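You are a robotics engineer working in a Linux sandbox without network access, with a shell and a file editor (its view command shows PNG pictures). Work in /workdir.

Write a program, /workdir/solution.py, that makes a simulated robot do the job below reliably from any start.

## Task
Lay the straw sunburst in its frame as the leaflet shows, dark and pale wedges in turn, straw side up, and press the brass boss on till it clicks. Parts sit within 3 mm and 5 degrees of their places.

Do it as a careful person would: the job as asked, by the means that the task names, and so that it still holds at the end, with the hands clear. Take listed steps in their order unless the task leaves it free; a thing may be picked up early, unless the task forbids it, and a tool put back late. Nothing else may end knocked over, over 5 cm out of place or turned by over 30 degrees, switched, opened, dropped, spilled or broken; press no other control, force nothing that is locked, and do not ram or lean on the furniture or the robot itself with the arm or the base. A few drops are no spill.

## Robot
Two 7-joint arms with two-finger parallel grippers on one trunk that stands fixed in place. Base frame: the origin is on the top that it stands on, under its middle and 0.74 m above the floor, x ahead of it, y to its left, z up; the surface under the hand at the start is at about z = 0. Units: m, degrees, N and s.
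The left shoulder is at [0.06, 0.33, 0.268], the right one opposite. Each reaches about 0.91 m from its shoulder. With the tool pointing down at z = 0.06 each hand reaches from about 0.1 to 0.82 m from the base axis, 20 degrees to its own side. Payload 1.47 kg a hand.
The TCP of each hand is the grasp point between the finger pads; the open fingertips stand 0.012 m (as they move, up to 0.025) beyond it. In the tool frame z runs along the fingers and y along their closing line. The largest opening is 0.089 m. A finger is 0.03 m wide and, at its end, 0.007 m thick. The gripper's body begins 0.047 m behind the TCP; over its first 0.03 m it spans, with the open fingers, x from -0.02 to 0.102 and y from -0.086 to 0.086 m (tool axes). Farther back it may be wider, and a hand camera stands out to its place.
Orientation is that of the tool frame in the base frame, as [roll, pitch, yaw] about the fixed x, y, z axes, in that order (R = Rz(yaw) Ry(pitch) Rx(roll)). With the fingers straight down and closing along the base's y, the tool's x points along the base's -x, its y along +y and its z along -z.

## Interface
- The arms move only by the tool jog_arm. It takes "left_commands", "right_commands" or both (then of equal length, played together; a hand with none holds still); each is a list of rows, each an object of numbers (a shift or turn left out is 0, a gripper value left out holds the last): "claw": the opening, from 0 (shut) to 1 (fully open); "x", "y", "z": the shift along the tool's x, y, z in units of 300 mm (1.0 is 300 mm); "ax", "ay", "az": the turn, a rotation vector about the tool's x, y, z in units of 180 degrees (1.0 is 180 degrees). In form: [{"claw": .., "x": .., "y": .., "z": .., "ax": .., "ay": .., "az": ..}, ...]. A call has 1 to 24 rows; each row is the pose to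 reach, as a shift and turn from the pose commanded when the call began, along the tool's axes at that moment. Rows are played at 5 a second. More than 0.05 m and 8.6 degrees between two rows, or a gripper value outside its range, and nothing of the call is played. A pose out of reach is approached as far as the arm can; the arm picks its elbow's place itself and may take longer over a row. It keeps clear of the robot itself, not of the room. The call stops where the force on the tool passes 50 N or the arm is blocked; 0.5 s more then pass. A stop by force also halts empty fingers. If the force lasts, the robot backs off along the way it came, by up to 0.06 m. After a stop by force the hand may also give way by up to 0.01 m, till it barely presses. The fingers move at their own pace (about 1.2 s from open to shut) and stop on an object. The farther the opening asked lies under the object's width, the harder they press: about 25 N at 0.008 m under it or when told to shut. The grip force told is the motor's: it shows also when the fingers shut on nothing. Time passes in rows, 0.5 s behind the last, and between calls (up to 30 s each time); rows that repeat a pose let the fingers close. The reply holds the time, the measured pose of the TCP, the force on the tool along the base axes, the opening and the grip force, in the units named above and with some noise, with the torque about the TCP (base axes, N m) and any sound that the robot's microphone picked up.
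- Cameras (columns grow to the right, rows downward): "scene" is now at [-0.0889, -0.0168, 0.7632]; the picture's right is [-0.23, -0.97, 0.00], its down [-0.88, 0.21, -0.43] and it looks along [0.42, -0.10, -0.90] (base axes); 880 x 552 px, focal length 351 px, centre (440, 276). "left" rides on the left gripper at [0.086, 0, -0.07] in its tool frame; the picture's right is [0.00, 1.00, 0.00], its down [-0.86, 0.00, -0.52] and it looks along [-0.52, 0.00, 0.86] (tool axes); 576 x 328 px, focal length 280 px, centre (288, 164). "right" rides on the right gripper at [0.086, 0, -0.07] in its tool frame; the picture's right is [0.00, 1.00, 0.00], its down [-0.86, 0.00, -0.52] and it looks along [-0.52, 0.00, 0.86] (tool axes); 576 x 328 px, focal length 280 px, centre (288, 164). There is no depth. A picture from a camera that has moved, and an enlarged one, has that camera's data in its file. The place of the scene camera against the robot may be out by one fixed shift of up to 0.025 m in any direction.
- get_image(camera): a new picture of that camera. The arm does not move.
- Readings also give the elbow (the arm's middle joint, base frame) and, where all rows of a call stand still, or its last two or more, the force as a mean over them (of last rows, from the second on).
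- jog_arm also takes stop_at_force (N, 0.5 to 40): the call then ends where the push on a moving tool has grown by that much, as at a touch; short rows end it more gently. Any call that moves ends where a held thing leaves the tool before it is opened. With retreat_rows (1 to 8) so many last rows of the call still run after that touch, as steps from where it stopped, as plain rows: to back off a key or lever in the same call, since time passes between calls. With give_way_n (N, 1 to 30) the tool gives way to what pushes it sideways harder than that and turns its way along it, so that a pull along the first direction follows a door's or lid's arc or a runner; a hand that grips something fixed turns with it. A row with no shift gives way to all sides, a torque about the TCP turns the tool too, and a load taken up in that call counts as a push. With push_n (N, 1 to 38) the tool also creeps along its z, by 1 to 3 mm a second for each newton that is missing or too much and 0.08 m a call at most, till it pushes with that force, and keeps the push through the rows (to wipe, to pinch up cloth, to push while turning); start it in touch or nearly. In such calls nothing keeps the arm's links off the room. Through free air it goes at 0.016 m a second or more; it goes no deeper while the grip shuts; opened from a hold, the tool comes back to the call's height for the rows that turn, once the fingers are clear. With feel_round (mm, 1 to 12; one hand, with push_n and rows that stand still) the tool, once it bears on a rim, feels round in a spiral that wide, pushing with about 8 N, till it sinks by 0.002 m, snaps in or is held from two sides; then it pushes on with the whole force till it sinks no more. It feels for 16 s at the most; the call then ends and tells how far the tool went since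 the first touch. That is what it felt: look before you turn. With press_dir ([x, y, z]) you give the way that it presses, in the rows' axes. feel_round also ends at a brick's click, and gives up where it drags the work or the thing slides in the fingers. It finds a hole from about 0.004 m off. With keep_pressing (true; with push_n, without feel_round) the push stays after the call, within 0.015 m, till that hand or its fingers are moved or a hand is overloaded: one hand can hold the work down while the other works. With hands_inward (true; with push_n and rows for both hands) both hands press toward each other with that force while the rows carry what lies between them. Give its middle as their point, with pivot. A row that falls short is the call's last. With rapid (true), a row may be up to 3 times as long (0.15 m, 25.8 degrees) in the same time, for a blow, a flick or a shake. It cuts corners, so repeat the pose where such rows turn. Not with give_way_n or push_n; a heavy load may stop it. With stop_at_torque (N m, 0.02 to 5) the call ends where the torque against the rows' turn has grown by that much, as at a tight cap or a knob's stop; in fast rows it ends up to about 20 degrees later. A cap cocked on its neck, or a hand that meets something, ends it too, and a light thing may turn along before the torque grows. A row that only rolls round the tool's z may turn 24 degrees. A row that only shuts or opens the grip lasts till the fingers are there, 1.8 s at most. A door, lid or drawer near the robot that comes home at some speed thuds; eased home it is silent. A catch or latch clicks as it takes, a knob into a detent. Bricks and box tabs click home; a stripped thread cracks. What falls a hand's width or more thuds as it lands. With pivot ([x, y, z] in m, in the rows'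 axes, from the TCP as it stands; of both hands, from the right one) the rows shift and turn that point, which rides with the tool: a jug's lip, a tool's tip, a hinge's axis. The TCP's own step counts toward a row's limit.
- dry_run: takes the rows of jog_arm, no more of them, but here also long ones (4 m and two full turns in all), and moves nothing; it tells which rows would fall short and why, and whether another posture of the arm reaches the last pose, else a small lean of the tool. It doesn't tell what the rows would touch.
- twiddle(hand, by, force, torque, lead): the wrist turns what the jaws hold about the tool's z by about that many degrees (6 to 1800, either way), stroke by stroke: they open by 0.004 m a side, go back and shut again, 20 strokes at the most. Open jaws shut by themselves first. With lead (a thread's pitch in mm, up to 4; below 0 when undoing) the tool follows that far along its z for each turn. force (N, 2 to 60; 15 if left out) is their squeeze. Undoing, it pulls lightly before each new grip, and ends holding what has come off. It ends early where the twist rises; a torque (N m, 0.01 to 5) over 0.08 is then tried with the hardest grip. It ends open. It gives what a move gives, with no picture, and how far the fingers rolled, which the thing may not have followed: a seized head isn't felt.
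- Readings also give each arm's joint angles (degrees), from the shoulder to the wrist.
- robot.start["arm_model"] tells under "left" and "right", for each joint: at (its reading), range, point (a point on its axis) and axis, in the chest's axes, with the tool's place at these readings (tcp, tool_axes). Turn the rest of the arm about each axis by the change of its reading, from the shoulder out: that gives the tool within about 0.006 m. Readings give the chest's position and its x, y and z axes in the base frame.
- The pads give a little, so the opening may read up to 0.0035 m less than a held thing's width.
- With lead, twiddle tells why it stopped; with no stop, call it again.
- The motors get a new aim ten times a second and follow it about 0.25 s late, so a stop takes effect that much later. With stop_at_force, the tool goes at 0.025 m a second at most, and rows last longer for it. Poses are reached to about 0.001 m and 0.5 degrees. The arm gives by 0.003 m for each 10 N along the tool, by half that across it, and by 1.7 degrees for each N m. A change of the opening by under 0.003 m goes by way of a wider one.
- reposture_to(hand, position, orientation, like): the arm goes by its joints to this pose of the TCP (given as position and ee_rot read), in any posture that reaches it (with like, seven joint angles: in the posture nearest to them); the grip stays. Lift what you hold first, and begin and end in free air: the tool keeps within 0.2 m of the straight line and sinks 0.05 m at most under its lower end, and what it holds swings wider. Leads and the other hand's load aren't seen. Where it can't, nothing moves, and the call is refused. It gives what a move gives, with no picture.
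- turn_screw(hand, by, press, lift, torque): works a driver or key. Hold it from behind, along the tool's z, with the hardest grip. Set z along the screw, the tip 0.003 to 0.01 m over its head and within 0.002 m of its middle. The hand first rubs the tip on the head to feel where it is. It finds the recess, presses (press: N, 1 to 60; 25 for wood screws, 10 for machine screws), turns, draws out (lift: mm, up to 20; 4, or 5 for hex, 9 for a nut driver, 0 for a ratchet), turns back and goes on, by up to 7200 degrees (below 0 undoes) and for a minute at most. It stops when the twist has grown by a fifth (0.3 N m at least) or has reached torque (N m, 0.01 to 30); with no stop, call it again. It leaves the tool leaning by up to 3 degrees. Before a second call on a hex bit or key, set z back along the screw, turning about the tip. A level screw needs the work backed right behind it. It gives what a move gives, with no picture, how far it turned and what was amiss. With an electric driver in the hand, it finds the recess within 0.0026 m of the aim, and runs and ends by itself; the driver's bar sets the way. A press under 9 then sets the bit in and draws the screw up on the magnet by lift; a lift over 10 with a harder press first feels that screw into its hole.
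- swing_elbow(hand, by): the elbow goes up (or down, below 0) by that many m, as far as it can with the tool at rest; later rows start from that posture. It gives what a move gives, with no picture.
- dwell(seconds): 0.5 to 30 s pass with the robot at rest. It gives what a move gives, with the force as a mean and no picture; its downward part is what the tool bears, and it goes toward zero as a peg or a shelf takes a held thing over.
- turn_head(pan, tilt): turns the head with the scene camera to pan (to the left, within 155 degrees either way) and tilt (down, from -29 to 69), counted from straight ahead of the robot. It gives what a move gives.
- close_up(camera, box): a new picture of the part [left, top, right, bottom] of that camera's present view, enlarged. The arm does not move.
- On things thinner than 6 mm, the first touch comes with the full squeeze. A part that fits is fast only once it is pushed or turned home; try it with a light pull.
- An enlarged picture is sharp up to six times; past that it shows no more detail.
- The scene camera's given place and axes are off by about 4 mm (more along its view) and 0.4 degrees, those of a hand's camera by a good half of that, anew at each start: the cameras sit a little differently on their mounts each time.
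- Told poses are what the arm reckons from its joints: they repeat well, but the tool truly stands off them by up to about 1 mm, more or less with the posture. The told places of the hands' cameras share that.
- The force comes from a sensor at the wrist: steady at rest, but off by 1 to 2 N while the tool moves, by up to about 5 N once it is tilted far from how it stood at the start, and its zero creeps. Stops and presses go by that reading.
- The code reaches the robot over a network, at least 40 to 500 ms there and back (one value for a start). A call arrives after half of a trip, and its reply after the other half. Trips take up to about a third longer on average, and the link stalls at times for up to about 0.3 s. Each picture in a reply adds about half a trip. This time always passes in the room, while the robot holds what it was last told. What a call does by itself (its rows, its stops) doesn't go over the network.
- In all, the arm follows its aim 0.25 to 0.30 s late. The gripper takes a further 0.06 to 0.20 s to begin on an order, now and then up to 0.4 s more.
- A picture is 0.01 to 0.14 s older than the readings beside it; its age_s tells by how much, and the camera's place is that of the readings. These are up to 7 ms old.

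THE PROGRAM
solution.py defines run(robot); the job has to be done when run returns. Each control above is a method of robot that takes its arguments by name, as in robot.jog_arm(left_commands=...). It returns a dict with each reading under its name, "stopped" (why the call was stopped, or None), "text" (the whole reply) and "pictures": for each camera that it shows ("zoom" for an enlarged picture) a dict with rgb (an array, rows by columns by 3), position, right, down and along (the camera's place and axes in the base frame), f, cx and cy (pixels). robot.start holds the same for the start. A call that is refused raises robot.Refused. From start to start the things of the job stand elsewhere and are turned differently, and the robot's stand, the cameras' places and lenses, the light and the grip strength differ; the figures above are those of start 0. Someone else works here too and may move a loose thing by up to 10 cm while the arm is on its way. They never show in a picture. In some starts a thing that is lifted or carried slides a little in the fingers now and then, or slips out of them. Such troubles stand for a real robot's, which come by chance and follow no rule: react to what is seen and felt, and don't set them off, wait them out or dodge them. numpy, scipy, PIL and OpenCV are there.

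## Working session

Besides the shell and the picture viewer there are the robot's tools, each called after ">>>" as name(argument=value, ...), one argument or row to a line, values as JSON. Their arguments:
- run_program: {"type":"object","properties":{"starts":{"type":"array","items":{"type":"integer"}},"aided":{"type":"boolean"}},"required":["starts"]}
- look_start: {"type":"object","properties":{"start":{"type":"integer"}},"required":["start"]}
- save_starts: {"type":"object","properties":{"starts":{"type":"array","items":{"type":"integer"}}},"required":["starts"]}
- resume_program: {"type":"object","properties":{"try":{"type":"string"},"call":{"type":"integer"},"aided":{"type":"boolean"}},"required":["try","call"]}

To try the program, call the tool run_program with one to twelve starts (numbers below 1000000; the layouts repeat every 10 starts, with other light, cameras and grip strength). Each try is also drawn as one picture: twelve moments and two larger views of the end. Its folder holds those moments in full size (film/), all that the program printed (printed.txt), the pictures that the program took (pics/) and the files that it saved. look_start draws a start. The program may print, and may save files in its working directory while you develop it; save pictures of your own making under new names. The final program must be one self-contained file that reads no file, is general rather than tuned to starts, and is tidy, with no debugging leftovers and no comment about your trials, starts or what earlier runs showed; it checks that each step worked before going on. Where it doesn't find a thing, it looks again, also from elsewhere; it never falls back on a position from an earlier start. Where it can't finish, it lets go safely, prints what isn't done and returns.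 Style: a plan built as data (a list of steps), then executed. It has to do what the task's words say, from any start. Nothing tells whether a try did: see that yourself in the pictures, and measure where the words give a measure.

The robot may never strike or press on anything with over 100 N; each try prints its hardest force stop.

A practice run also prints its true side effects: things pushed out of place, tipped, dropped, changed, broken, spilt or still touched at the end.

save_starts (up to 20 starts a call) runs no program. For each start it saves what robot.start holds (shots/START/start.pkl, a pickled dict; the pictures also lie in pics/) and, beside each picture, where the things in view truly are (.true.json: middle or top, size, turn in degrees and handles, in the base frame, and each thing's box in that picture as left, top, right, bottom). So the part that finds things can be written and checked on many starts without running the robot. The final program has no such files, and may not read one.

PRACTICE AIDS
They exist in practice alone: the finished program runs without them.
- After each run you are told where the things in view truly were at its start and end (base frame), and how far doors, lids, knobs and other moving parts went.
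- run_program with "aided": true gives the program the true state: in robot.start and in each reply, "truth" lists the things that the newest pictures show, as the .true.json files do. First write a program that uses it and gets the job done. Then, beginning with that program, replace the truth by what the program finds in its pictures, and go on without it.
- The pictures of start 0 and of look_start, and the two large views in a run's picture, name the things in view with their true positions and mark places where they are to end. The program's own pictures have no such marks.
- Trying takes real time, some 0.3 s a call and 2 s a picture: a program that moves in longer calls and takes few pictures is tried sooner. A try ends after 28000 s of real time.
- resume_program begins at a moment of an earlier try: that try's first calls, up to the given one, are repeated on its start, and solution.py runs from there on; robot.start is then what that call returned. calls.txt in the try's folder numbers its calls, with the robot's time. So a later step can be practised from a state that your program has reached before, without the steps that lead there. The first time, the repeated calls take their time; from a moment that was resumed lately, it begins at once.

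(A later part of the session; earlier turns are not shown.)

```bash
cd /workdir && ls && wc -l src/*.py && cat build.sh && cat src/a_head.py src/b_geom.py
```

```text
__pycache__
ba_frame.py
ba_wedge.py
build.sh
dev.py
devtail.py
exp1.py
exp2.py
exp3.py
exp4.py
exp5.py
exp6.py
exphelp.py
kin0.py
lg.sh
lib0.py
pics
runs
shots
solution.py
src
start0
sub.py
t1.py
t2.py
t3.py
t4.py
t5.py
t6.py
t7.py
t8.py
t9.py
tmp
tools.py
x1.py
   20 src/a_head.py
  283 src/b_geom.py
  225 src/c_vision.py
  208 src/d_find.py
  109 src/d_trace.py
  225 src/e_arm.py
   99 src/f_grip.py
  790 src/g_job.py
 1959 total
#!/bin/bash
# build.sh dev | final | resume STATEFILE [extra.py]
cd /workdir
if [ "$1" = final ]; then cat src/*.py | grep -v '# DEV' > solution.py; else cat src/*.py devtail.py > solution.py; fi
if [ "$1" = resume ]; then
python - "$2" >> solution.py <<'PY'
import sys,base64,zlib,pickle
b=open(sys.argv[1],'rb').read()
print(f"RESUME=pickle.loads(zlib.decompress(base64.b64decode({base64.b64encode(zlib.compress(b))!r})))")
print('resume at call',pickle.loads(b)['call'],file=sys.stderr)
PY
[ -n "$3" ] && cat "$3" >> solution.py
fi
python -m py_compile solution.py && python -m pyflakes solution.py 2>/dev/null | head
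"""Lay the straw sunburst in its frame and press the brass boss on.

The job is a list of steps (PLAN, at the end of this file) in the leaflet's order. Each part is
found in the pictures, measured again in the fingers against its cell, set down by touch and
checked afterwards. Lengths are in metres and angles in degrees unless a name says otherwise.
"""
import re
from collections import Counter
from contextlib import suppress
from dataclasses import dataclass
from functools import cache
from itertools import product, takewhile

import cv2
import numpy as np
from scipy.ndimage import map_coordinates
from scipy.optimize import least_squares
from scipy.spatial import ConvexHull
from scipy.spatial.transform import Rotation


# ---------------------------------------------------------------------------------------------
# Poses (4 x 4 matrices)
# ---------------------------------------------------------------------------------------------

def pose(x=0.0, y=0.0, z=0.0, yaw=0.0):
    """A level pose."""
    c, s = np.cos(np.radians(yaw)), np.sin(np.radians(yaw))
    return np.array([[c, -s, 0, x], [s, c, 0, y], [0, 0, 1, z], [0, 0, 0, 1.0]])


def motion(step):
    """The pose made of a shift step[:3] and a rotation vector step[3:]."""
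    result = np.eye(4)
    result[:3, :3] = Rotation.from_rotvec(step[3:], degrees=True).as_matrix()
    result[:3, 3] = step[:3]
    return result


def step_between(a, b):
    """The shift and rotation vector, along a's axes, that lead from pose a to pose b."""
    delta = inverse(a) @ b
    return np.r_[delta[:3, 3], Rotation.from_matrix(delta[:3, :3]).as_rotvec(degrees=True)]


def inverse(place):
    return np.linalg.inv(place)


def carried(place, points):
    """Points given in a pose's axes, in the outer axes."""
    return np.asarray(points) @ place[:3, :3].T + place[:3, 3]


def carried_by_each(places, points):
    places = np.asarray(places)
    return points @ places[:, :3, :3].transpose(0, 2, 1) + places[:, None, :3, 3]


def yaw_of(place):
    return np.degrees(np.arctan2(place[1, 0], place[0, 0]))


def tilt_of(place):
    return np.degrees(np.arccos(min(1.0, abs(place[2, 2]))))


def apart(a, b):
    """The level distance between two poses."""
    return np.linalg.norm(a[:2, 3] - b[:2, 3])


def wrapped(angle):
    return (angle + 180.0) % 360.0 - 180.0


def unit(vectors):
    vectors = np.asarray(vectors, float)
    return vectors / np.maximum(np.linalg.norm(vectors, axis=-1, keepdims=True), 1e-12)


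# ---------------------------------------------------------------------------------------------
# The kit: convex solids with the rough colours of their faces
# ---------------------------------------------------------------------------------------------

UNKNOWN = (np.nan,) * 3
TABLE_COLOUR = (100, 76, 56)


class Solid:
    """A convex body: its corners, face planes and sharp edges.

    `paint` holds the colour of a face that looks up and that of one in the shade.
    """

    def __init__(self, corners, paint=(UNKNOWN, UNKNOWN), underside=None):
        self.corners = np.asarray(corners, float)
        hull = ConvexHull(self.corners)
        _, first = np.unique(np.round(hull.equations, 5) + 0.0, axis=0, return_index=True)
        self.planes, self.triangles = hull.equations[first], self.corners[hull.simplices]
        self.palette = np.array([*paint, *(underside or paint)], float)
        edges = {}
        for face, neighbours in enumerate(hull.neighbors):
            for k, other in enumerate(neighbours):
                normals = hull.equations[[face, other], :3]
                if normals[0] @ normals[1] < np.cos(np.radians(20)):
                    edges[tuple(sorted(np.delete(hull.simplices[face], k)))] = True
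        self.edges = self.corners[np.array(list(edges))]

    def shades(self, places):
        """For each face, its row in the palette when the solid has a pose (or each of several)."""
        return (places[..., 2, :3] @ self.planes[:, :3].T < 0.5) + 2 * (self.planes[:, 2] < -0.9)

    def entry(self, eye, rays):
        """Where rays from an eye (in the solid's axes) enter it: distance and face."""
        slopes = rays @ self.planes[:, :3].T
        slopes[np.abs(slopes) < 1e-9] = 1e-9
        reach = -(self.planes[:, :3] @ eye + self.planes[:, 3]) / slopes
        front = np.where(slopes < 0, reach, -np.inf)
        enter, leave = front.max(1), np.where(slopes > 0, reach, np.inf).min(1)
        return np.where((enter < leave) & (enter > 0), enter, np.inf), front.argmax(1)

    def gaps(self, place, points):
        """About how far each of some points lies outside the solid when it has a pose."""
        normals = self.planes[:, :3] @ place[:3, :3].T
        return ((points - place[:3, 3]) @ normals.T + self.planes[:, 3]).max(-1)

    @cache
    def skin(self, count):
        """Points spread evenly over the surface, and the face that each lies on."""
        a, b, c = self.triangles.transpose(1, 0, 2)
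        areas, index = np.linalg.norm(np.cross(b - a, c - a), axis=1).cumsum(), np.arange(count) + 0.5
        k = np.searchsorted(areas, index / count * areas[-1])
        out, across = np.sqrt(index * 0.7549 % 1)[:, None], (index * 0.5698 % 1)[:, None]
        points = a[k] + out * (b[k] - a[k] + across * (c[k] - b[k]))
        return points, (points @ self.planes[:, :3].T + self.planes[:, 3]).argmax(1)

    def lying_on(self, down, centre):
        """The axes of the solid as it lies on the face that looks some way: z is up, the origin under a centre."""
        face = self.planes[(self.planes[:, :3] @ down).argmax()]
        up = -face[:3]
        ahead = unit((1, 0, 0) - up[0] * up)
        axes = np.eye(4)
        axes[:3] = np.c_[ahead, np.cross(up, ahead), up, centre + up * (face[:3] @ centre + face[3])]
        return axes


def prism(outline, low, high, *paints):
    return Solid([(x, y, z) for z in (low, high) for x, y in outline], *paints)


def rectangle(x0, x1, y0, y1):
    return np.array([(x0, y0), (x1, y0), (x1, y1), (x0, y1)])


def circle(radius, count=24):
    angles = np.arange(count) * 2 * np.pi / count
    return radius * np.c_[np.cos(angles), np.sin(angles)]


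def dotted(outline, spacing):
    """Points all round an outline."""
    sides = np.roll(outline, -1, axis=0) - outline
    counts = np.ceil(np.linalg.norm(sides, axis=1) / spacing).astype(int)
    return np.vstack([corner + np.outer(np.arange(count) / count, side)
                      for corner, side, count in zip(outline, sides, counts)])


def stacked(points, *heights):
    """Copies of level points at some heights."""
    return np.vstack([np.c_[points, np.full(len(points), z)] for z in heights])


def whole(solids, place=np.eye(4)):
    """A scene, a list of (solid, pose), in which all solids share one pose."""
    return [(solid, place) for solid in solids]


def moved(scene, place):
    return [(solid, place @ local) for solid, local in scene]


def room_for(points, scene):
    """How far a set of points (or each of several sets) stays off a scene."""
    return np.min([solid.gaps(place, points).min(-1) for solid, place in scene], axis=0)


# The frame's axes: origin on the table under the hub, x across the frame and away from the robot.
HALF_X, HALF_Y, RIM_WIDTH = 0.085, 0.130, 0.012
FLOOR, RIB_TOP, RIM_TOP, HUB_TOP, PIN_TOP = 0.009, 0.0128, 0.018, 0.028, 0.036
HUB_RADIUS = 0.0213
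BOSS_RADIUS, BOSS_WALL, BOSS_HEIGHT = 0.027, 0.010, 0.017

# The ribs part the long sides into five and the short sides into three. Cell k lies between ribs
# k and k + 1, counted to the left from the middle of the far side; even cells take pale wedges.
RIB_ENDS = np.array([(HALF_X, HALF_Y * k / 5) for k in (-1, 1, 3, 5)]
                    + [(HALF_X / 3, HALF_Y), (-HALF_X / 3, HALF_Y)]
                    + [(-HALF_X, HALF_Y * k / 5) for k in (5, 3)])
RIB_ENDS = np.vstack([RIB_ENDS, -RIB_ENDS])


def frame_solids():
    wood, plywood, brass = ((118, 70, 42), (62, 35, 18)), ((225, 190, 150), (62, 35, 18)), ((125, 90, 15),) * 2
    out_x, out_y = HALF_X + RIM_WIDTH, HALF_Y + RIM_WIDTH
    solids = [prism(rectangle(-HALF_X, HALF_X, -HALF_Y, HALF_Y), 0, FLOOR, plywood),
              prism(circle(HUB_RADIUS), FLOOR, HUB_TOP, wood),
              prism(circle(0.004, 8), HUB_TOP, PIN_TOP)]
    for s in (1, -1):
        solids += [prism(s * rectangle(HALF_X, out_x, -out_y, out_y), 0, RIM_TOP, wood),
                   prism(s * rectangle(-HALF_X, HALF_X, HALF_Y, out_y), 0, RIM_TOP, wood)]
        solids += [prism(s * rectangle(0.090, 0.122, y - 0.014, y + 0.014), 0, 0.023)
                   for y in (-0.088, 0.088)]
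    section = [(-0.001, FLOOR), (0.001, FLOOR), (-0.001, FLOOR + 0.002), (0.001, FLOOR + 0.002),
               (0.0, FLOOR + 0.0035)]
    for end in RIB_ENDS:
        along = unit(end)
        across = np.array([-along[1], along[0]])
        solids.append(Solid([(*(point + across * y), z) for point in (along * HUB_RADIUS, end)
                             for y, z in section], brass))
    return solids


class Shape:
    """The wedge of one cell. Its origin is under its centre of mass, x toward its wide end.

    `lies` are the axes that it has lying straw side up, upside down and on either long side.
    """

    RIB_GAP, RIM_GAP, TIP_RADIUS = 0.0015, 0.0006, 0.0225

    def __init__(self, cell):
        first, second = RIB_ENDS[cell], RIB_ENDS[(cell + 1) % 16]
        right, left, rim = unit(first), unit(second), unit(second - first)
        middle = unit(right + left)
        outward = np.array([rim[1], -rim[0]])
        lines = [((right[1], -right[0]), -self.RIB_GAP), (outward, outward @ first - self.RIM_GAP),
                 ((-left[1], left[0]), -self.RIB_GAP), (-middle, -self.TIP_RADIUS)]
        corners = np.array([np.linalg.solve([lines[k - 1][0], lines[k][0]],
                                            [lines[k - 1][1], lines[k][1]]) for k in range(4)])
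        moments = cv2.moments(corners.astype(np.float32) * 1000)
        centre = np.array([moments["m10"], moments["m01"]]) / moments["m00"] / 1000
        self.seat = pose(*centre, FLOOR, np.degrees(np.arctan2(middle[1], middle[0])))
        self.outline = carried(inverse(self.seat), np.c_[corners, np.zeros(4)])[:, :2]
        self.taper = 2 * np.tan(np.arccos(right @ middle))
        self.pale = cell % 2 == 0
        self.height = 0.018 if self.pale else 0.010
        self.finger_height = 0.0115 if self.pale else 0.0045
        straw = ((125, 195, 190), (30, 85, 80)) if self.pale else ((12, 72, 86), (6, 25, 30))
        self.solid = prism(self.outline, 0, self.height, straw, ((205, 165, 128), (110, 80, 55)))
        self.lies = [self.solid.lying_on(down, np.array([0, 0, self.height / 2]))
                     for down in ((0, 0, -1), (0, 0, 1), (-0.3, -1, 0), (-0.3, 1, 0))]
        self.name = f"{'pale' if self.pale else 'dark'} wedge {cell}"  # DEV


class Boss:
    """The brass boss: a short cylinder under a low dome."""

    outline, height, finger_height, lies = circle(BOSS_RADIUS), BOSS_WALL, 0.0025, [np.eye(4)]
    name = "brass boss"  # DEV
    solid = Solid([(x, y, z) for radius, z in ((BOSS_RADIUS, 0), (BOSS_RADIUS, BOSS_WALL), (0.020, 0.0135),
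                                               (0.008, BOSS_HEIGHT)) for x, y in circle(radius, 36)],
                  ((170, 125, 10), (150, 105, 5)))


UPRIGHT, UPSIDE_DOWN = 0, 1
BOSS = Boss()
FRAME_SOLIDS = frame_solids()
SHAPES = [Shape(cell) for cell in range(8)]

# The leaflet leans back from its front edge, whose middle is its origin; the wall is behind it.
LEAFLET_HALF = 0.21
LEAFLET = Solid([(x, y, z) for x, z in ((0, 0), (0.147, 0.265), (0.193, 0)) for y in (-LEAFLET_HALF, LEAFLET_HALF)],
                ((195, 190, 175),) * 2)
WALL = prism(rectangle(0.21, 0.5, -1.5, 1.5), 0, 1.0)


def shape_for(cell):
    """Opposite cells take wedges of the same shape."""
    return SHAPES[cell % 8]


def seat_of(cell):
    """The pose, in the frame's axes, of the wedge that lies in a cell."""
    return pose(yaw=180.0 * (cell // 8)) @ shape_for(cell).seat


def lie_of(shape, place):
    """Which of a shape's lies a pose is nearest to."""
    return int(np.argmax([(place @ lie)[2, 2] for lie in shape.lies]))


def tip_length(opening):
    """How far the fingertips stand beyond the TCP: the fingers swing on parallel links."""
    return np.sqrt(0.055 ** 2 - (0.0355 - (0.089 - opening) / 2) ** 2) - 0.030


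def finger_solids(opening):
    """Both fingers with a little margin, in the tool's axes."""
    tip, inner = tip_length(opening), opening / 2 - 0.001
    levels = [(tip + 0.001, 0.0165, 0.010), (tip - 0.020, 0.0175, 0.017), (tip - 0.065, 0.020, 0.032)]
    return [Solid([(x, s * y, z) for z, half, thick in levels for x in (-half, half)
                   for y in (inner, inner + thick)]) for s in (1, -1)]
```

```bash
cd /workdir && cat src/c_vision.py
```

```text
# ---------------------------------------------------------------------------------------------
# Pictures, and fitting solids to the edges in them
# ---------------------------------------------------------------------------------------------

def linear(colours):
    return (colours / 255) ** 2.2


def sampled(image, pixels):
    where = [pixels[..., 1] - 0.5, pixels[..., 0] - 0.5]
    return np.stack([map_coordinates(image[:, :, c], where, order=1, mode="nearest") for c in range(3)], -1)


class Picture:
    """A picture with its camera. `fingers` are the (solid, pose) pairs that ride in front of it."""

    def __init__(self, data, mount=np.eye(4), tool=None, opening=None):
        self.rgb = np.asarray(data["rgb"])[:, :, :3].astype(np.float32)
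        self.smooth = cv2.GaussianBlur(self.rgb, (0, 0), 0.7)
        self.light = cv2.GaussianBlur(linear(self.rgb), (0, 0), 0.7)
        self.focal, self.centre = float(data["f"]), np.array([data["cx"], data["cy"]], float)
        self.size = np.array(self.rgb.shape[1::-1])
        self.told = np.eye(4)
        axes = np.array([data["right"], data["down"], data["along"]], float).T
        self.told[:3, :3] = Rotation.from_matrix(axes).as_matrix()
        self.told[:3, 3] = data["position"]
        self.camera = self.told @ mount
        self.tool = tool
        self.fingers = [] if tool is None else [(solid, tool) for solid in finger_solids(opening)]

    @property
    def eye(self):
        return self.camera[:3, 3]

    def project(self, points, camera=None):
        camera = self.camera if camera is None else camera
        local = (np.asarray(points) - camera[:3, 3]) @ camera[:3, :3]
        return self.centre + self.focal * local[..., :2] / np.maximum(local[..., 2:], 1e-3)

    def rays(self, pixels):
        flat = (np.asarray(pixels, float) - self.centre) / self.focal
        return unit(np.concatenate([flat, np.ones_like(flat[..., :1])], -1) @ self.camera[:3, :3].T)

    def on_level(self, pixels, z):
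        """The points at height z that some pixels show."""
        rays = self.rays(pixels)
        return self.eye + rays * (z - self.eye[2]) / np.minimum(rays[..., 2:], -1e-3)

    def inside(self, pixels, margin=0.0):
        return np.all((pixels >= margin) & (pixels <= self.size - margin), axis=-1)

    def expected(self, scene, pixels):
        """The distance and rough colour of what a scene, the fingers and the table show at pixels."""
        rays = self.rays(pixels)
        depth = -self.eye[2] / np.minimum(rays[:, 2], -1e-6)
        colour = np.tile(np.array(TABLE_COLOUR, float), (len(rays), 1))
        for solid, place in scene + self.fingers:
            box = self.project(carried(place, solid.corners))
            near = np.flatnonzero(np.all((pixels >= box.min(0) - 1) & (pixels <= box.max(0) + 1), 1))
            if len(near):
                distance, faces = solid.entry(carried(inverse(place), self.eye), rays[near] @ place[:3, :3])
                closer = distance < depth[near]
                depth[near[closer]] = distance[closer]
                colour[near[closer]] = solid.palette[solid.shades(place)[faces[closer]]]
        return depth, colour

    def silhouette(self, solid, place):
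        """The outline, in pixels, of a solid at a pose."""
        return cv2.convexHull(self.project(carried(place, solid.corners)).astype(np.float32))[:, 0]

    def cover(self, scene, grow=0):
        """A mask of the pixels that a scene's solids cover."""
        mask = np.zeros(self.rgb.shape[:2], np.uint8)
        for solid, place in scene:
            fill(mask, self.silhouette(solid, place))
        return grown(mask, grow)


def fill(mask, outline):
    cv2.fillConvexPoly(mask, np.round(np.clip(outline - 0.5, -8000, 8000) * 16).astype(np.int32), 1, shift=4)
    return mask


def grown(mask, pixels):
    kernel = cv2.getStructuringElement(cv2.MORPH_ELLIPSE, (2 * pixels + 1,) * 2)
    return cv2.dilate(mask.astype(np.uint8), kernel) > 0


@dataclass
class Matches:
    """Points on a model's edges, and where one picture shows those edges."""
    picture: Picture
    points: np.ndarray
    normals: np.ndarray
    pixels: np.ndarray
    sought: int

    def errors(self, shift=np.eye(4), camera=None):
        shown = self.picture.project(carried(shift, self.points), camera)
        return ((shown - self.pixels) * self.normals).sum(1)


# Colour weights that tell straw and brass from wood whatever the shading: one set for colours as
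# they are stored, one for linear light.
TEAL, TEAL_LIGHT = unit((-2.0, 1.0, 1.0)), unit((-0.55, 0.3, 0.7))
YELLOW, YELLOW_LIGHT = unit((0.0, 0.78, -1.0)), unit((0.0, 0.58, -1.0))


def edge_points(picture, model):
    """Points along a model's edges that fall in a picture, and the edges' normals there."""
    edges = np.vstack([carried(place, solid.edges) for solid, place in model])
    spans = edges[:, 1] - edges[:, 0]
    spacing = 4.0 * np.linalg.norm(edges.mean(1) - picture.eye, axis=1) / picture.focal
    counts = np.ceil(np.linalg.norm(spans, axis=1) / spacing).astype(int)
    shares = np.concatenate([(np.arange(count) + 0.5) / count for count in counts])
    points = np.repeat(edges[:, 0], counts, axis=0) + np.repeat(spans, counts, axis=0) * shares[:, None]
    pixels = picture.project(points)
    tangents = picture.project(points + np.repeat(spans / counts[:, None], counts, axis=0)) - pixels
    keep = picture.inside(pixels, 4.0) & (np.linalg.norm(tangents, axis=1) > 1.5)
    return points[keep], unit(tangents[keep, ::-1] * (1, -1))


def match_edges(picture, model, rest, reach):
    """Look, within `reach` pixels, for each edge of a model that should show a clear contrast."""
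    points, normals = edge_points(picture, model)
    pixels = picture.project(points)
    beside = np.vstack([pixels + normals * offset for offset in (-0.3, 0.3, -1.6, 1.6)])
    depth, colour = picture.expected(model + rest, beside)
    depth, colour = depth.reshape(4, -1), colour.reshape(4, -1, 3)
    visible = np.abs(depth[:2] - np.linalg.norm(points - picture.eye, axis=1)).min(0) < 0.0015
    teal, brass = colour @ TEAL, colour @ YELLOW > 30
    by_teal = ((teal[2] * teal[3] < 0) & (teal[2:].max(0) > 25)
               & ((teal[:2] * teal[2:] > 0) | (np.abs(teal[:2]) < 25)).all(0))
    by_yellow = (brass[2] != brass[3]) & (brass[:2] == brass[2:]).all(0)
    by_colour = ((np.linalg.norm(colour[3] - colour[2], axis=1) > 70)
                 & (np.linalg.norm(colour[:2] - colour[2:], axis=2).max(0) < 65) & ~brass.any(0))
    keep = visible & np.isfinite(colour).all((0, 2)) & (by_teal | by_yellow | by_colour)
    points, normals, pixels, (before, behind) = points[keep], normals[keep], pixels[keep], colour[2:, keep]
    by_teal, by_tint = by_teal[keep, None], (by_teal | by_yellow)[keep, None]

    steps = np.arange(-reach - 1.5, reach + 1.51, 0.5)
    line = pixels[:, None] + normals[:, None] * steps[:, None]
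    along = normals[:, None, ::-1] * (1.5, -1.5)

    def slopes(image, contrast, tint):
        profile = sum(sampled(image, line + along * k) for k in (-1, 0, 1)) / 3
        slope = profile[:, 2:] - profile[:, :-2]
        contrast = np.where(by_tint, (contrast * tint).sum(1, keepdims=True) * tint, contrast)
        return slope, np.einsum("ijk,ik->ij", slope, unit(contrast)), np.linalg.norm(contrast, axis=1)

    slope, rise, contrast = slopes(picture.smooth, behind - before, np.where(by_teal, TEAL, YELLOW))
    rise *= np.clip(rise / np.maximum(np.linalg.norm(slope, axis=2), 1e-6) + by_tint, 0, 1)
    peak = (rise[:, 2:-2] >= rise[:, 1:-3]) & (rise[:, 2:-2] > rise[:, 3:-1])
    merit = peak * rise[:, 2:-2] * (1 - 0.6 * (steps[3:-3] / reach) ** 2)
    found = merit.max(1, initial=0) > 0.045 * contrast

    # The lens blurs light, so only in linear light does the steepest slope lie on the edge itself.
    _, rise, _ = slopes(picture.light, linear(behind) - linear(before), np.where(by_teal, TEAL_LIGHT, YELLOW_LIGHT))
    rows, near = np.arange(len(points)), merit.argmax(1)[:, None] + (1, 2, 3)
    best = near[rows, rise[rows[:, None], near].argmax(1)]
    low, top, high = (rise[rows, best + k] for k in (-1, 0, 1))
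    offset = steps[best + 1] + np.clip(0.25 * (low - high) / np.minimum(low - 2 * top + high, -1e-9), -0.5, 0.5)
    return Matches(picture, points[found], normals[found], (pixels + normals * offset[:, None])[found], len(points))


@dataclass
class Fit:
    """A fitted pose; `support` is the share of the sought edge points that were found there."""
    place: np.ndarray
    support: float
    count: int


LEVEL = (0.02, 0.02, 1e-6, 1e-3, 1e-3, 20.0)


def tempered(errors, scale):
    """Errors, with those far beyond `scale` counting for little."""
    return np.sign(errors) * scale * np.sqrt(np.log1p((errors / scale) ** 2))


def fit_pose(pictures, body, guess, rest=(), spread=LEVEL, reaches=(8, 5, 3, 2)):
    """Move a body, a list of (solid, pose in the body's axes), till its edges lie on the pictures'.

    `spread` says how far the guess may be off along and about each of its axes.
    """
    spread, step = np.array(spread), np.zeros(6)
    for reach in reaches:
        place = guess @ motion(step * spread)
        model = moved(body, place)
        matches = [match_edges(picture, model, list(rest), reach) for picture in pictures]
        back, scale = inverse(place), max(0.4, reach / 5)

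        def errors(values):
            shift = guess @ motion(values * spread) @ back
            return np.concatenate([m.errors(shift) for m in matches])

        step = least_squares(lambda v: np.r_[tempered(errors(v), scale), v], step, max_nfev=15).x
    count = int((np.abs(errors(step)) < 1.5).sum())
    return Fit(guess @ motion(step * spread), count / max(1, sum(m.sought for m in matches)), count)


def calibrate(pictures, body, frame, mount):
    """The frame's pose and the hand camera's true place on its mount, from views all round."""
    spread = np.array(LEVEL + (0.003,) * 3 + (0.3,) * 3)
    values = np.zeros(12)
    for reach in (7, 4, 3, 2):
        step = values * spread
        place = frame @ motion(step[:6])
        for picture in pictures:
            picture.camera = picture.told @ mount @ motion(step[6:])
        model = moved(body, place)
        matches = [match_edges(picture, model, [], reach) for picture in pictures]

        def errors(trial):
            shift = frame @ motion(trial[:6] * spread[:6]) @ inverse(place)
            offset = mount @ motion(trial[6:] * spread[6:])
            return np.concatenate([m.errors(shift, m.picture.told @ offset) for m in matches])

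        values = least_squares(lambda v: np.r_[tempered(errors(v), 0.7) / 10, v], values, max_nfev=15).x
    step, count = values * spread, int((np.abs(errors(values)) < 1.0).sum())
    fit = Fit(frame @ motion(step[:6]), count / max(1, sum(m.sought for m in matches)), count)
    return fit, mount @ motion(step[6:])
```

```bash
cd /workdir && cat src/d_find.py src/d_trace.py
```

```text
# ---------------------------------------------------------------------------------------------
# Finding the parts, the frame and the leaflet
# ---------------------------------------------------------------------------------------------

def straw_mask(picture):
    r, g, b = picture.smooth.transpose(2, 0, 1)
    return (g - r > 0.14 * g + 4) & (b - r > 0.10 * b + 4) & (b < 1.55 * g)


def brass_mask(picture):
    r, g, b = picture.smooth.transpose(2, 0, 1)
    yellow = (g - b > 0.62 * g + 4) & (g > 0.60 * r) & (g < 1.1 * r)
    rib = int(0.0018 * picture.focal / picture.eye[2])
    return grown(~grown(~yellow, rib), rib)


def mask_for(picture, shape):
    return brass_mask(picture) if shape is BOSS else straw_mask(picture)


def wood_mask(picture):
    r, g, b = picture.smooth.transpose(2, 0, 1)
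    return (r > 1.12 * b + 2) & (r > 1.05 * g)


def glare_mask(picture):
    r, g, b = picture.smooth.transpose(2, 0, 1)
    return (np.minimum(r, b) > 150) & (r < 1.12 * b)


@dataclass(eq=False)
class Sighting:
    """A loose part. `doubt` is about how far its outline may be from the true one.

    A stray has just been traced and may lie anyhow; all others lie flat and upright on the table.
    """
    shape: object
    place: np.ndarray
    doubt: float
    stray: bool = False

    @property
    def scene(self):
        return [(self.shape.solid, self.place)]

    def overlaps(self, other):
        outline = carried(self.place, stacked(dotted(self.shape.outline, 0.005), 0.005))
        return apart(self.place, other.place) < 0.02 or room_for(outline, other.scene) < -0.003


class OutlineMatcher:
    """Lays outlines of level parts over a colour mask."""

    CAP, HIDDEN = 0.004, 0.002

    def __init__(self, picture, mask, hidden):
        self.picture, self.mask, self.hidden = picture, mask, hidden
        border = grown(mask, 1) & ~mask & ~hidden
        distance = cv2.distanceTransform((~border).astype(np.uint8), cv2.DIST_L2, cv2.DIST_MASK_PRECISE)
        self.distance = np.where(mask, 0.5 - distance, 0.5 + distance)

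    def misfits(self, shape, trials):
        """The misfit of a shape at each trial (x, y, yaw), and the share of its outline that is hidden."""
        corners = shape.outline[:, 0] + 1j * shape.outline[:, 1]
        sides = np.roll(corners, -1) - corners
        counts = np.ceil(np.abs(sides) / 0.008).astype(int)
        points = np.concatenate([c + s * (np.arange(n) + 0.5) / n for c, s, n in zip(corners, sides, counts)])
        turn = np.exp(1j * np.radians(trials[:, 2:]))
        points = points * turn + trials[:, :1] + 1j * trials[:, 1:2]
        outward = -1j * np.repeat(sides, counts) * turn
        facing = (outward.conj() * (complex(*self.picture.eye[:2]) - points)).real > 0
        points = np.stack([points.real, points.imag, ~facing * shape.height], -1)
        pixels = self.picture.project(points)
        where = [pixels[..., 1] - 0.5, pixels[..., 0] - 0.5]
        size = np.linalg.norm(points[:, :1] - self.picture.eye, axis=-1) / self.picture.focal
        off = np.minimum(np.abs(map_coordinates(self.distance, where, order=1)) * size, self.CAP)
        unseen = map_coordinates(self.hidden, where, order=0, cval=True)
        return np.where(unseen, self.HIDDEN, off).mean(1), unseen.mean(1)

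    def off_tone(self, shape, place):
        """From 0 to 1, how far a wedge's top is too pale or too dark for its shape."""
        pixels = self.picture.project(carried(place, stacked(dotted(0.6 * shape.outline, 0.004), shape.height)))
        colours = sampled(self.picture.smooth, pixels)[map_coordinates(self.mask, pixels.T[::-1] - 0.5, order=0)]
        if shape is BOSS or not len(colours):
            return 0.0
        paleness = np.median(colours[:, 0] / colours[:, 1]) - 0.5
        return np.clip(-10 * paleness if shape.pale else 10 * paleness, 0.0, 1.0)

    def best(self, shape, spots):
        """The best fit of a shape with its middle at or near one of some spots."""
        yaws = [0.0] if shape is BOSS else np.arange(0.0, 360.0, 8.0)
        trials = np.array([(x, y, yaw) for x, y in spots for yaw in yaws])
        trials = trials[np.argsort(self.misfits(shape, trials)[0])[:6]]
        moves = np.array(list(product((0, -1, 1), repeat=3))) * (0.003, 0.003, 3.0)
        for size in (1.0, 1.0, 1.0, 0.5, 0.5, 0.25, 0.25):
            around = trials[:, None] + moves * size
            misfit = self.misfits(shape, around.reshape(-1, 3))[0].reshape(len(trials), -1)
            trials = around[np.arange(len(trials)), misfit.argmin(1)]
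        misfit, hidden = self.misfits(shape, trials)
        x, y, yaw = trials[misfit.argmin()]
        place = pose(x, y, 0.0, yaw)
        pixel = np.linalg.norm(self.picture.eye - place[:3, 3]) / self.picture.focal
        sighting = Sighting(shape, place, misfit.min() + 0.4 * pixel + 0.001 * self.off_tone(shape, place))
        return sighting, hidden[misfit.argmin()]


def find_parts(picture, shapes, ignore, may_lie_at):
    """The parts of some shapes (wedges, or the boss) on the table, but for what `ignore` covers."""
    covered = picture.cover(ignore + picture.fingers, 2)
    mask = mask_for(picture, shapes[0]) & ~covered
    glare = grown(glare_mask(picture), 2) & ~mask
    matcher, wood = OutlineMatcher(picture, mask, covered | glare), wood_mask(picture)
    found, left = [], mask.copy()
    joined = mask | (glare & grown(mask, int(0.008 * picture.focal / picture.eye[2])))
    count, labels = cv2.connectedComponents(joined.astype(np.uint8))
    for label in np.flatnonzero(np.bincount(labels[mask], minlength=count) >= 12):
        blob = labels == label
        ring = grown(blob, 5) & ~grown(blob, 2) & ~matcher.hidden
        if (ring & wood).sum() <= 0.5 * ring.sum():
            continue
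        for _ in range(3):
            points = picture.on_level(np.argwhere(blob & left)[:, ::-1] + 0.5, 0.007)
            area = (np.linalg.norm(points - picture.eye, axis=1) ** 2).sum() / picture.focal ** 2
            if not 0.0004 < area < 0.014 or len(points) < 12 or not may_lie_at(points.mean(0)):
                break
            middle = points.mean(0)
            spots = np.vstack([np.unique(np.round(points[:, :2] / 0.008), axis=0) * 0.008, middle[:2]])
            spots = spots[np.argsort(np.linalg.norm(spots - middle[:2], axis=1))[:25 if area < 0.005 else 200]]
            best, hidden = min((matcher.best(shape, spots) for shape in shapes), key=lambda fit: fit[0].doubt)
            inside = picture.cover(best.scene) & ~matcher.hidden
            if (inside & left).sum() <= 0.6 * inside.sum():
                break
            left &= ~grown(inside, 2)
            if best.doubt < 0.0037:
                found.append(Sighting(best.shape, best.place, best.doubt + 0.004 * hidden))
    return found


def is_gone(picture, part, ignore):
    """Whether a picture shows bare wood where a part lay."""
    if not picture.inside(picture.project(carried(part.place, part.shape.solid.corners))).all():
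        return False
    outline = picture.cover(part.scene)
    bare = wood_mask(picture) & ~mask_for(picture, part.shape) & ~picture.cover(ignore + picture.fingers, 2)
    return (outline & bare).sum() > 0.7 * outline.sum()


def straw_share(pictures, shape, place, scene):
    """How much of a wedge's top shows straw, of what some pictures show of it."""
    points = carried(place, np.vstack([stacked(dotted(size * shape.outline, 0.004), shape.height) for size in (0.3, 0.6)]))
    straw = []
    for picture in pictures:
        pixels = picture.project(points)
        shown = picture.inside(pixels, 2) & (picture.expected(scene, pixels)[0] > np.linalg.norm(points - picture.eye, axis=1) - 0.001)
        columns, rows = pixels[shown].astype(int).T
        straw += list(straw_mask(picture)[rows, columns][~grown(glare_mask(picture), 6)[rows, columns]])
    return np.mean(straw) if straw else 0.0


MAP_STEP = 0.004
MAP_X, MAP_Y = np.meshgrid(np.arange(0.0, 0.9, MAP_STEP), np.arange(-0.8, 0.8, MAP_STEP), indexing="ij")


def best_places(picture, level, borders, yaws):
    """The poses, best first, at which a level figure is brighter inside than outside all its borders.

    Each border is a line from one point to another, with the inside on its left.
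    """
    pixels = picture.project(np.stack([MAP_X, MAP_Y, np.full_like(MAP_X, level)], -1))
    view = np.log(sampled(picture.smooth, pixels).mean(-1) + 20).astype(np.float32)
    span = np.ceil(np.abs(borders).max() * 1.5 / MAP_STEP)
    u, v = np.meshgrid(*[np.arange(-span, span + 1) * MAP_STEP] * 2, indexing="ij")
    results = []
    for yaw in yaws:
        scores = []
        for (ax, ay), (bx, by) in borders:
            line = complex(bx - ax, by - ay)
            local = ((u + 1j * v) * np.exp(-1j * np.radians(yaw)) - complex(ax, ay)) * abs(line) / line
            strip = (local.real > 0) & (local.real < abs(line)) & (np.abs(local.imag) < 0.016)
            inner, outer = strip & (local.imag > 0), strip & (local.imag <= 0)
            scores.append(cv2.filter2D(view, -1, np.float32(inner / inner.sum() - outer / outer.sum())))
        score = np.min(scores, axis=0)
        spot = np.unravel_index(score.argmax(), score.shape)
        results.append((score[spot], pose(MAP_X[spot], MAP_Y[spot], 0, yaw)))
    return [place for _, place in sorted(results, key=lambda result: -result[0])]


def find_body(picture, solids, guesses, lift):
    """The best fit from some guesses, or None. The camera's height may be off by `lift`."""
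    spread = (0.02, 0.02, lift, 1e-3, 1e-3, 10.0)
    fit = max((fit_pose([picture], whole(solids), guess, spread=spread, reaches=(10, 6, 4, 3, 2))
               for guess in guesses), key=lambda fit: fit.count)
    return fit.place if fit.support > 0.62 and fit.count > 40 else None


def find_frame(picture, lift=1e-6):
    """The empty frame, by its light floor within a dark rim."""
    corners = rectangle(-HALF_X, HALF_X, -HALF_Y, HALF_Y)
    borders = list(zip(corners, np.roll(corners, -1, axis=0)))
    return find_body(picture, FRAME_SOLIDS, best_places(picture, FLOOR, borders, range(-90, 90, 4))[:3], lift)


def find_leaflet(picture):
    """The leaflet, by its white lower margin on the dark table."""
    corners = [(0.02, LEAFLET_HALF), (0, LEAFLET_HALF), (0, 0), (0, -LEAFLET_HALF), (0.02, -LEAFLET_HALF)]
    borders = list(zip(corners, corners[1:]))
    return find_body(picture, [LEAFLET], best_places(picture, 0.0, borders, range(-42, 43, 3))[:4], 0.002)


# ---------------------------------------------------------------------------------------------
# Tracing a stray part, which may lie on any face and on top of other things
# ---------------------------------------------------------------------------------------------

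def tints(colours):
    """Colours as two hues and a brightness, each in units of its usual spread."""
    r, g, b = np.moveaxis(colours, -1, 0)
    total = r + g + b + 40
    return np.stack([(g + b - 2 * r) / total / 0.16, (g - b) / total / 0.10, np.log(total) / 0.45], -1)


class Evidence:
    """For each pixel, how much better each colour of a missing solid explains it than a known scene does."""

    STEP, WORST, ANYTHING = 2, 6.0, 3.0

    def __init__(self, picture, scene, solid):
        self.picture, self.solid = picture, solid
        grid = np.stack(np.meshgrid(*[np.arange(1, size, self.STEP) for size in picture.size]), -1)
        depth, known = picture.expected(scene, grid.reshape(-1, 2))
        self.depth, known = depth.reshape(grid.shape[:2]), known.reshape(*grid.shape[:2], 3)
        seen = sampled(picture.smooth, grid)
        seen = tints(seen * np.clip(np.nanmedian(known / (seen + 1), axis=(0, 1)), 0.7, 1.4))

        def misfit(colours, worst):
            return np.fmin(((seen - tints(colours)) ** 2).sum(-1), worst)

        base = np.min([misfit(np.roll(known, shift, (0, 1)), self.ANYTHING)
                       for shift in product((-1, 0, 1), repeat=2)], axis=0)
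        clear = ~glare_mask(picture)[grid[..., 1], grid[..., 0]]
        self.gains = np.array([(base - misfit(colour, self.WORST)) * clear for colour in solid.palette])

    def cells(self, points):
        """The rows and columns at which points show, and whether nothing known hides them."""
        pixels = self.picture.project(points)
        columns, rows = np.moveaxis(np.clip(pixels, 0, self.picture.size - 2).astype(int) // self.STEP, -1, 0)
        distance = np.linalg.norm(points - self.picture.eye, axis=-1)
        return rows, columns, self.picture.inside(pixels) & (distance < self.depth[rows, columns] + 0.002)

    def near(self, points):
        """How much of the missing solid's colours shows round some points."""
        rows, columns, shown = self.cells(points)
        return cv2.GaussianBlur(np.maximum(self.gains.max(0), 0), (0, 0), 7)[rows, columns] * shown

    def merits(self, places, points, faces):
        """The gain that the solid brings at each of some poses, given the points of its skin there."""
        rows, columns, shown = self.cells(points)
        normals = self.solid.planes[faces, :3] @ places[:, :3, :3].transpose(0, 2, 1)
        facing = np.maximum((unit(self.picture.eye - points) * normals).sum(-1), 0)
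        return (self.gains[self.solid.shades(places)[:, faces], rows, columns] * facing * shown).mean(1)


class Relief:
    """The heights of a scene's tops round a place."""

    STEP, SIZE = 0.001, 600

    def __init__(self, scene, place):
        self.origin = place[:2, 3] - self.STEP * self.SIZE / 2
        self.heights = np.zeros((self.SIZE, self.SIZE))
        for solid, local in scene:
            corners = carried(local, solid.corners)
            outline = cv2.convexHull(np.float32((corners[:, :2] - self.origin) / self.STEP))[:, 0]
            covered = fill(np.zeros(self.heights.shape, np.uint8), outline)
            self.heights = np.maximum(self.heights, covered * corners[:, 2].max())

    def clearances(self, points):
        cells = np.clip(((points[..., :2] - self.origin) / self.STEP).astype(int), 0, self.SIZE - 1)
        return points[..., 2] - self.heights[cells[..., 1], cells[..., 0]]


def trace(pictures, shape, lead, scene):
    """The pose of a part that lies within a hand's length of some place, among a known scene; or None."""
    views, relief = [Evidence(picture, scene, shape.solid) for picture in pictures], Relief(scene, lead)

    def merits(places, count):
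        skin, faces = shape.solid.skin(count)
        points = carried_by_each(places, skin)
        gaps = relief.clearances(points)
        unsound = np.maximum(-gaps - 0.001, 0).mean(1) + 0.1 * np.maximum(gaps.min(1) - 0.001, 0)
        return 4 * np.mean([view.merits(places, points, faces) for view in views], axis=0) - unsound / 0.001

    spots = np.array([(x, y, 0) for x, y in product(np.arange(-0.16, 0.161, 0.008), repeat=2)]) + lead[:3, 3]
    spots[:, 2] += 0.008 - relief.clearances(spots)
    spots = spots[np.argsort(-sum(view.near(spots) for view in views))[:150]]
    starts = []
    for lie in shape.lies:
        places = np.array([pose(x, y, 0, yaw) for x, y, _ in spots for yaw in range(0, 360, 15)]) @ inverse(lie)
        gaps = relief.clearances(carried_by_each(places, shape.solid.skin(120)[0]))
        places[:, 2, 3] -= np.percentile(gaps, 8, axis=1)
        starts += list(places[np.argsort(-merits(places, 120))[:10]])

    places, random = np.array(starts), np.random.default_rng(0)
    for keep, size, count in ((40, 1.0, 120), (16, 0.6, 240), (8, 0.3, 480), (4, 0.15, 960)):
        places = places[np.argsort(-merits(places, count))[:keep]]
        for _ in range(8):
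            steps = random.normal(size=(30, 6)) * (random.random((30, 6)) < 0.5) * (0.006, 0.003, 0.003, 10, 5, 5)
            around = places[:, None] @ np.array([np.eye(4)] + [motion(step * size) for step in steps])
            best = merits(around.reshape(-1, 4, 4), count).reshape(len(places), -1).argmax(1)
            places = around[np.arange(len(places)), best]

    fits = [fit_pose(pictures, whole([shape.solid]), place, scene, (0.003,) * 3 + (4.0,) * 3, (5, 3, 2, 2))
            for place in places]
    worth = merits(np.array([fit.place for fit in fits]), 960)
    best = int(np.argmax(worth + [fit.support for fit in fits]))
    dev('traced', merits(places, 960), worth, np.array([fit.support for fit in fits]), fits[best].count, 'lie', lie_of(shape, fits[best].place), 'tilt', tilt_of(fits[best].place @ shape.lies[lie_of(shape, fits[best].place)]), fits[best].place[:3, 3] * 1e3, yaw_of(fits[best].place))  # DEV
    return fits[best].place if worth[best] > 0.25 and fits[best].support > 0.55 else None
```

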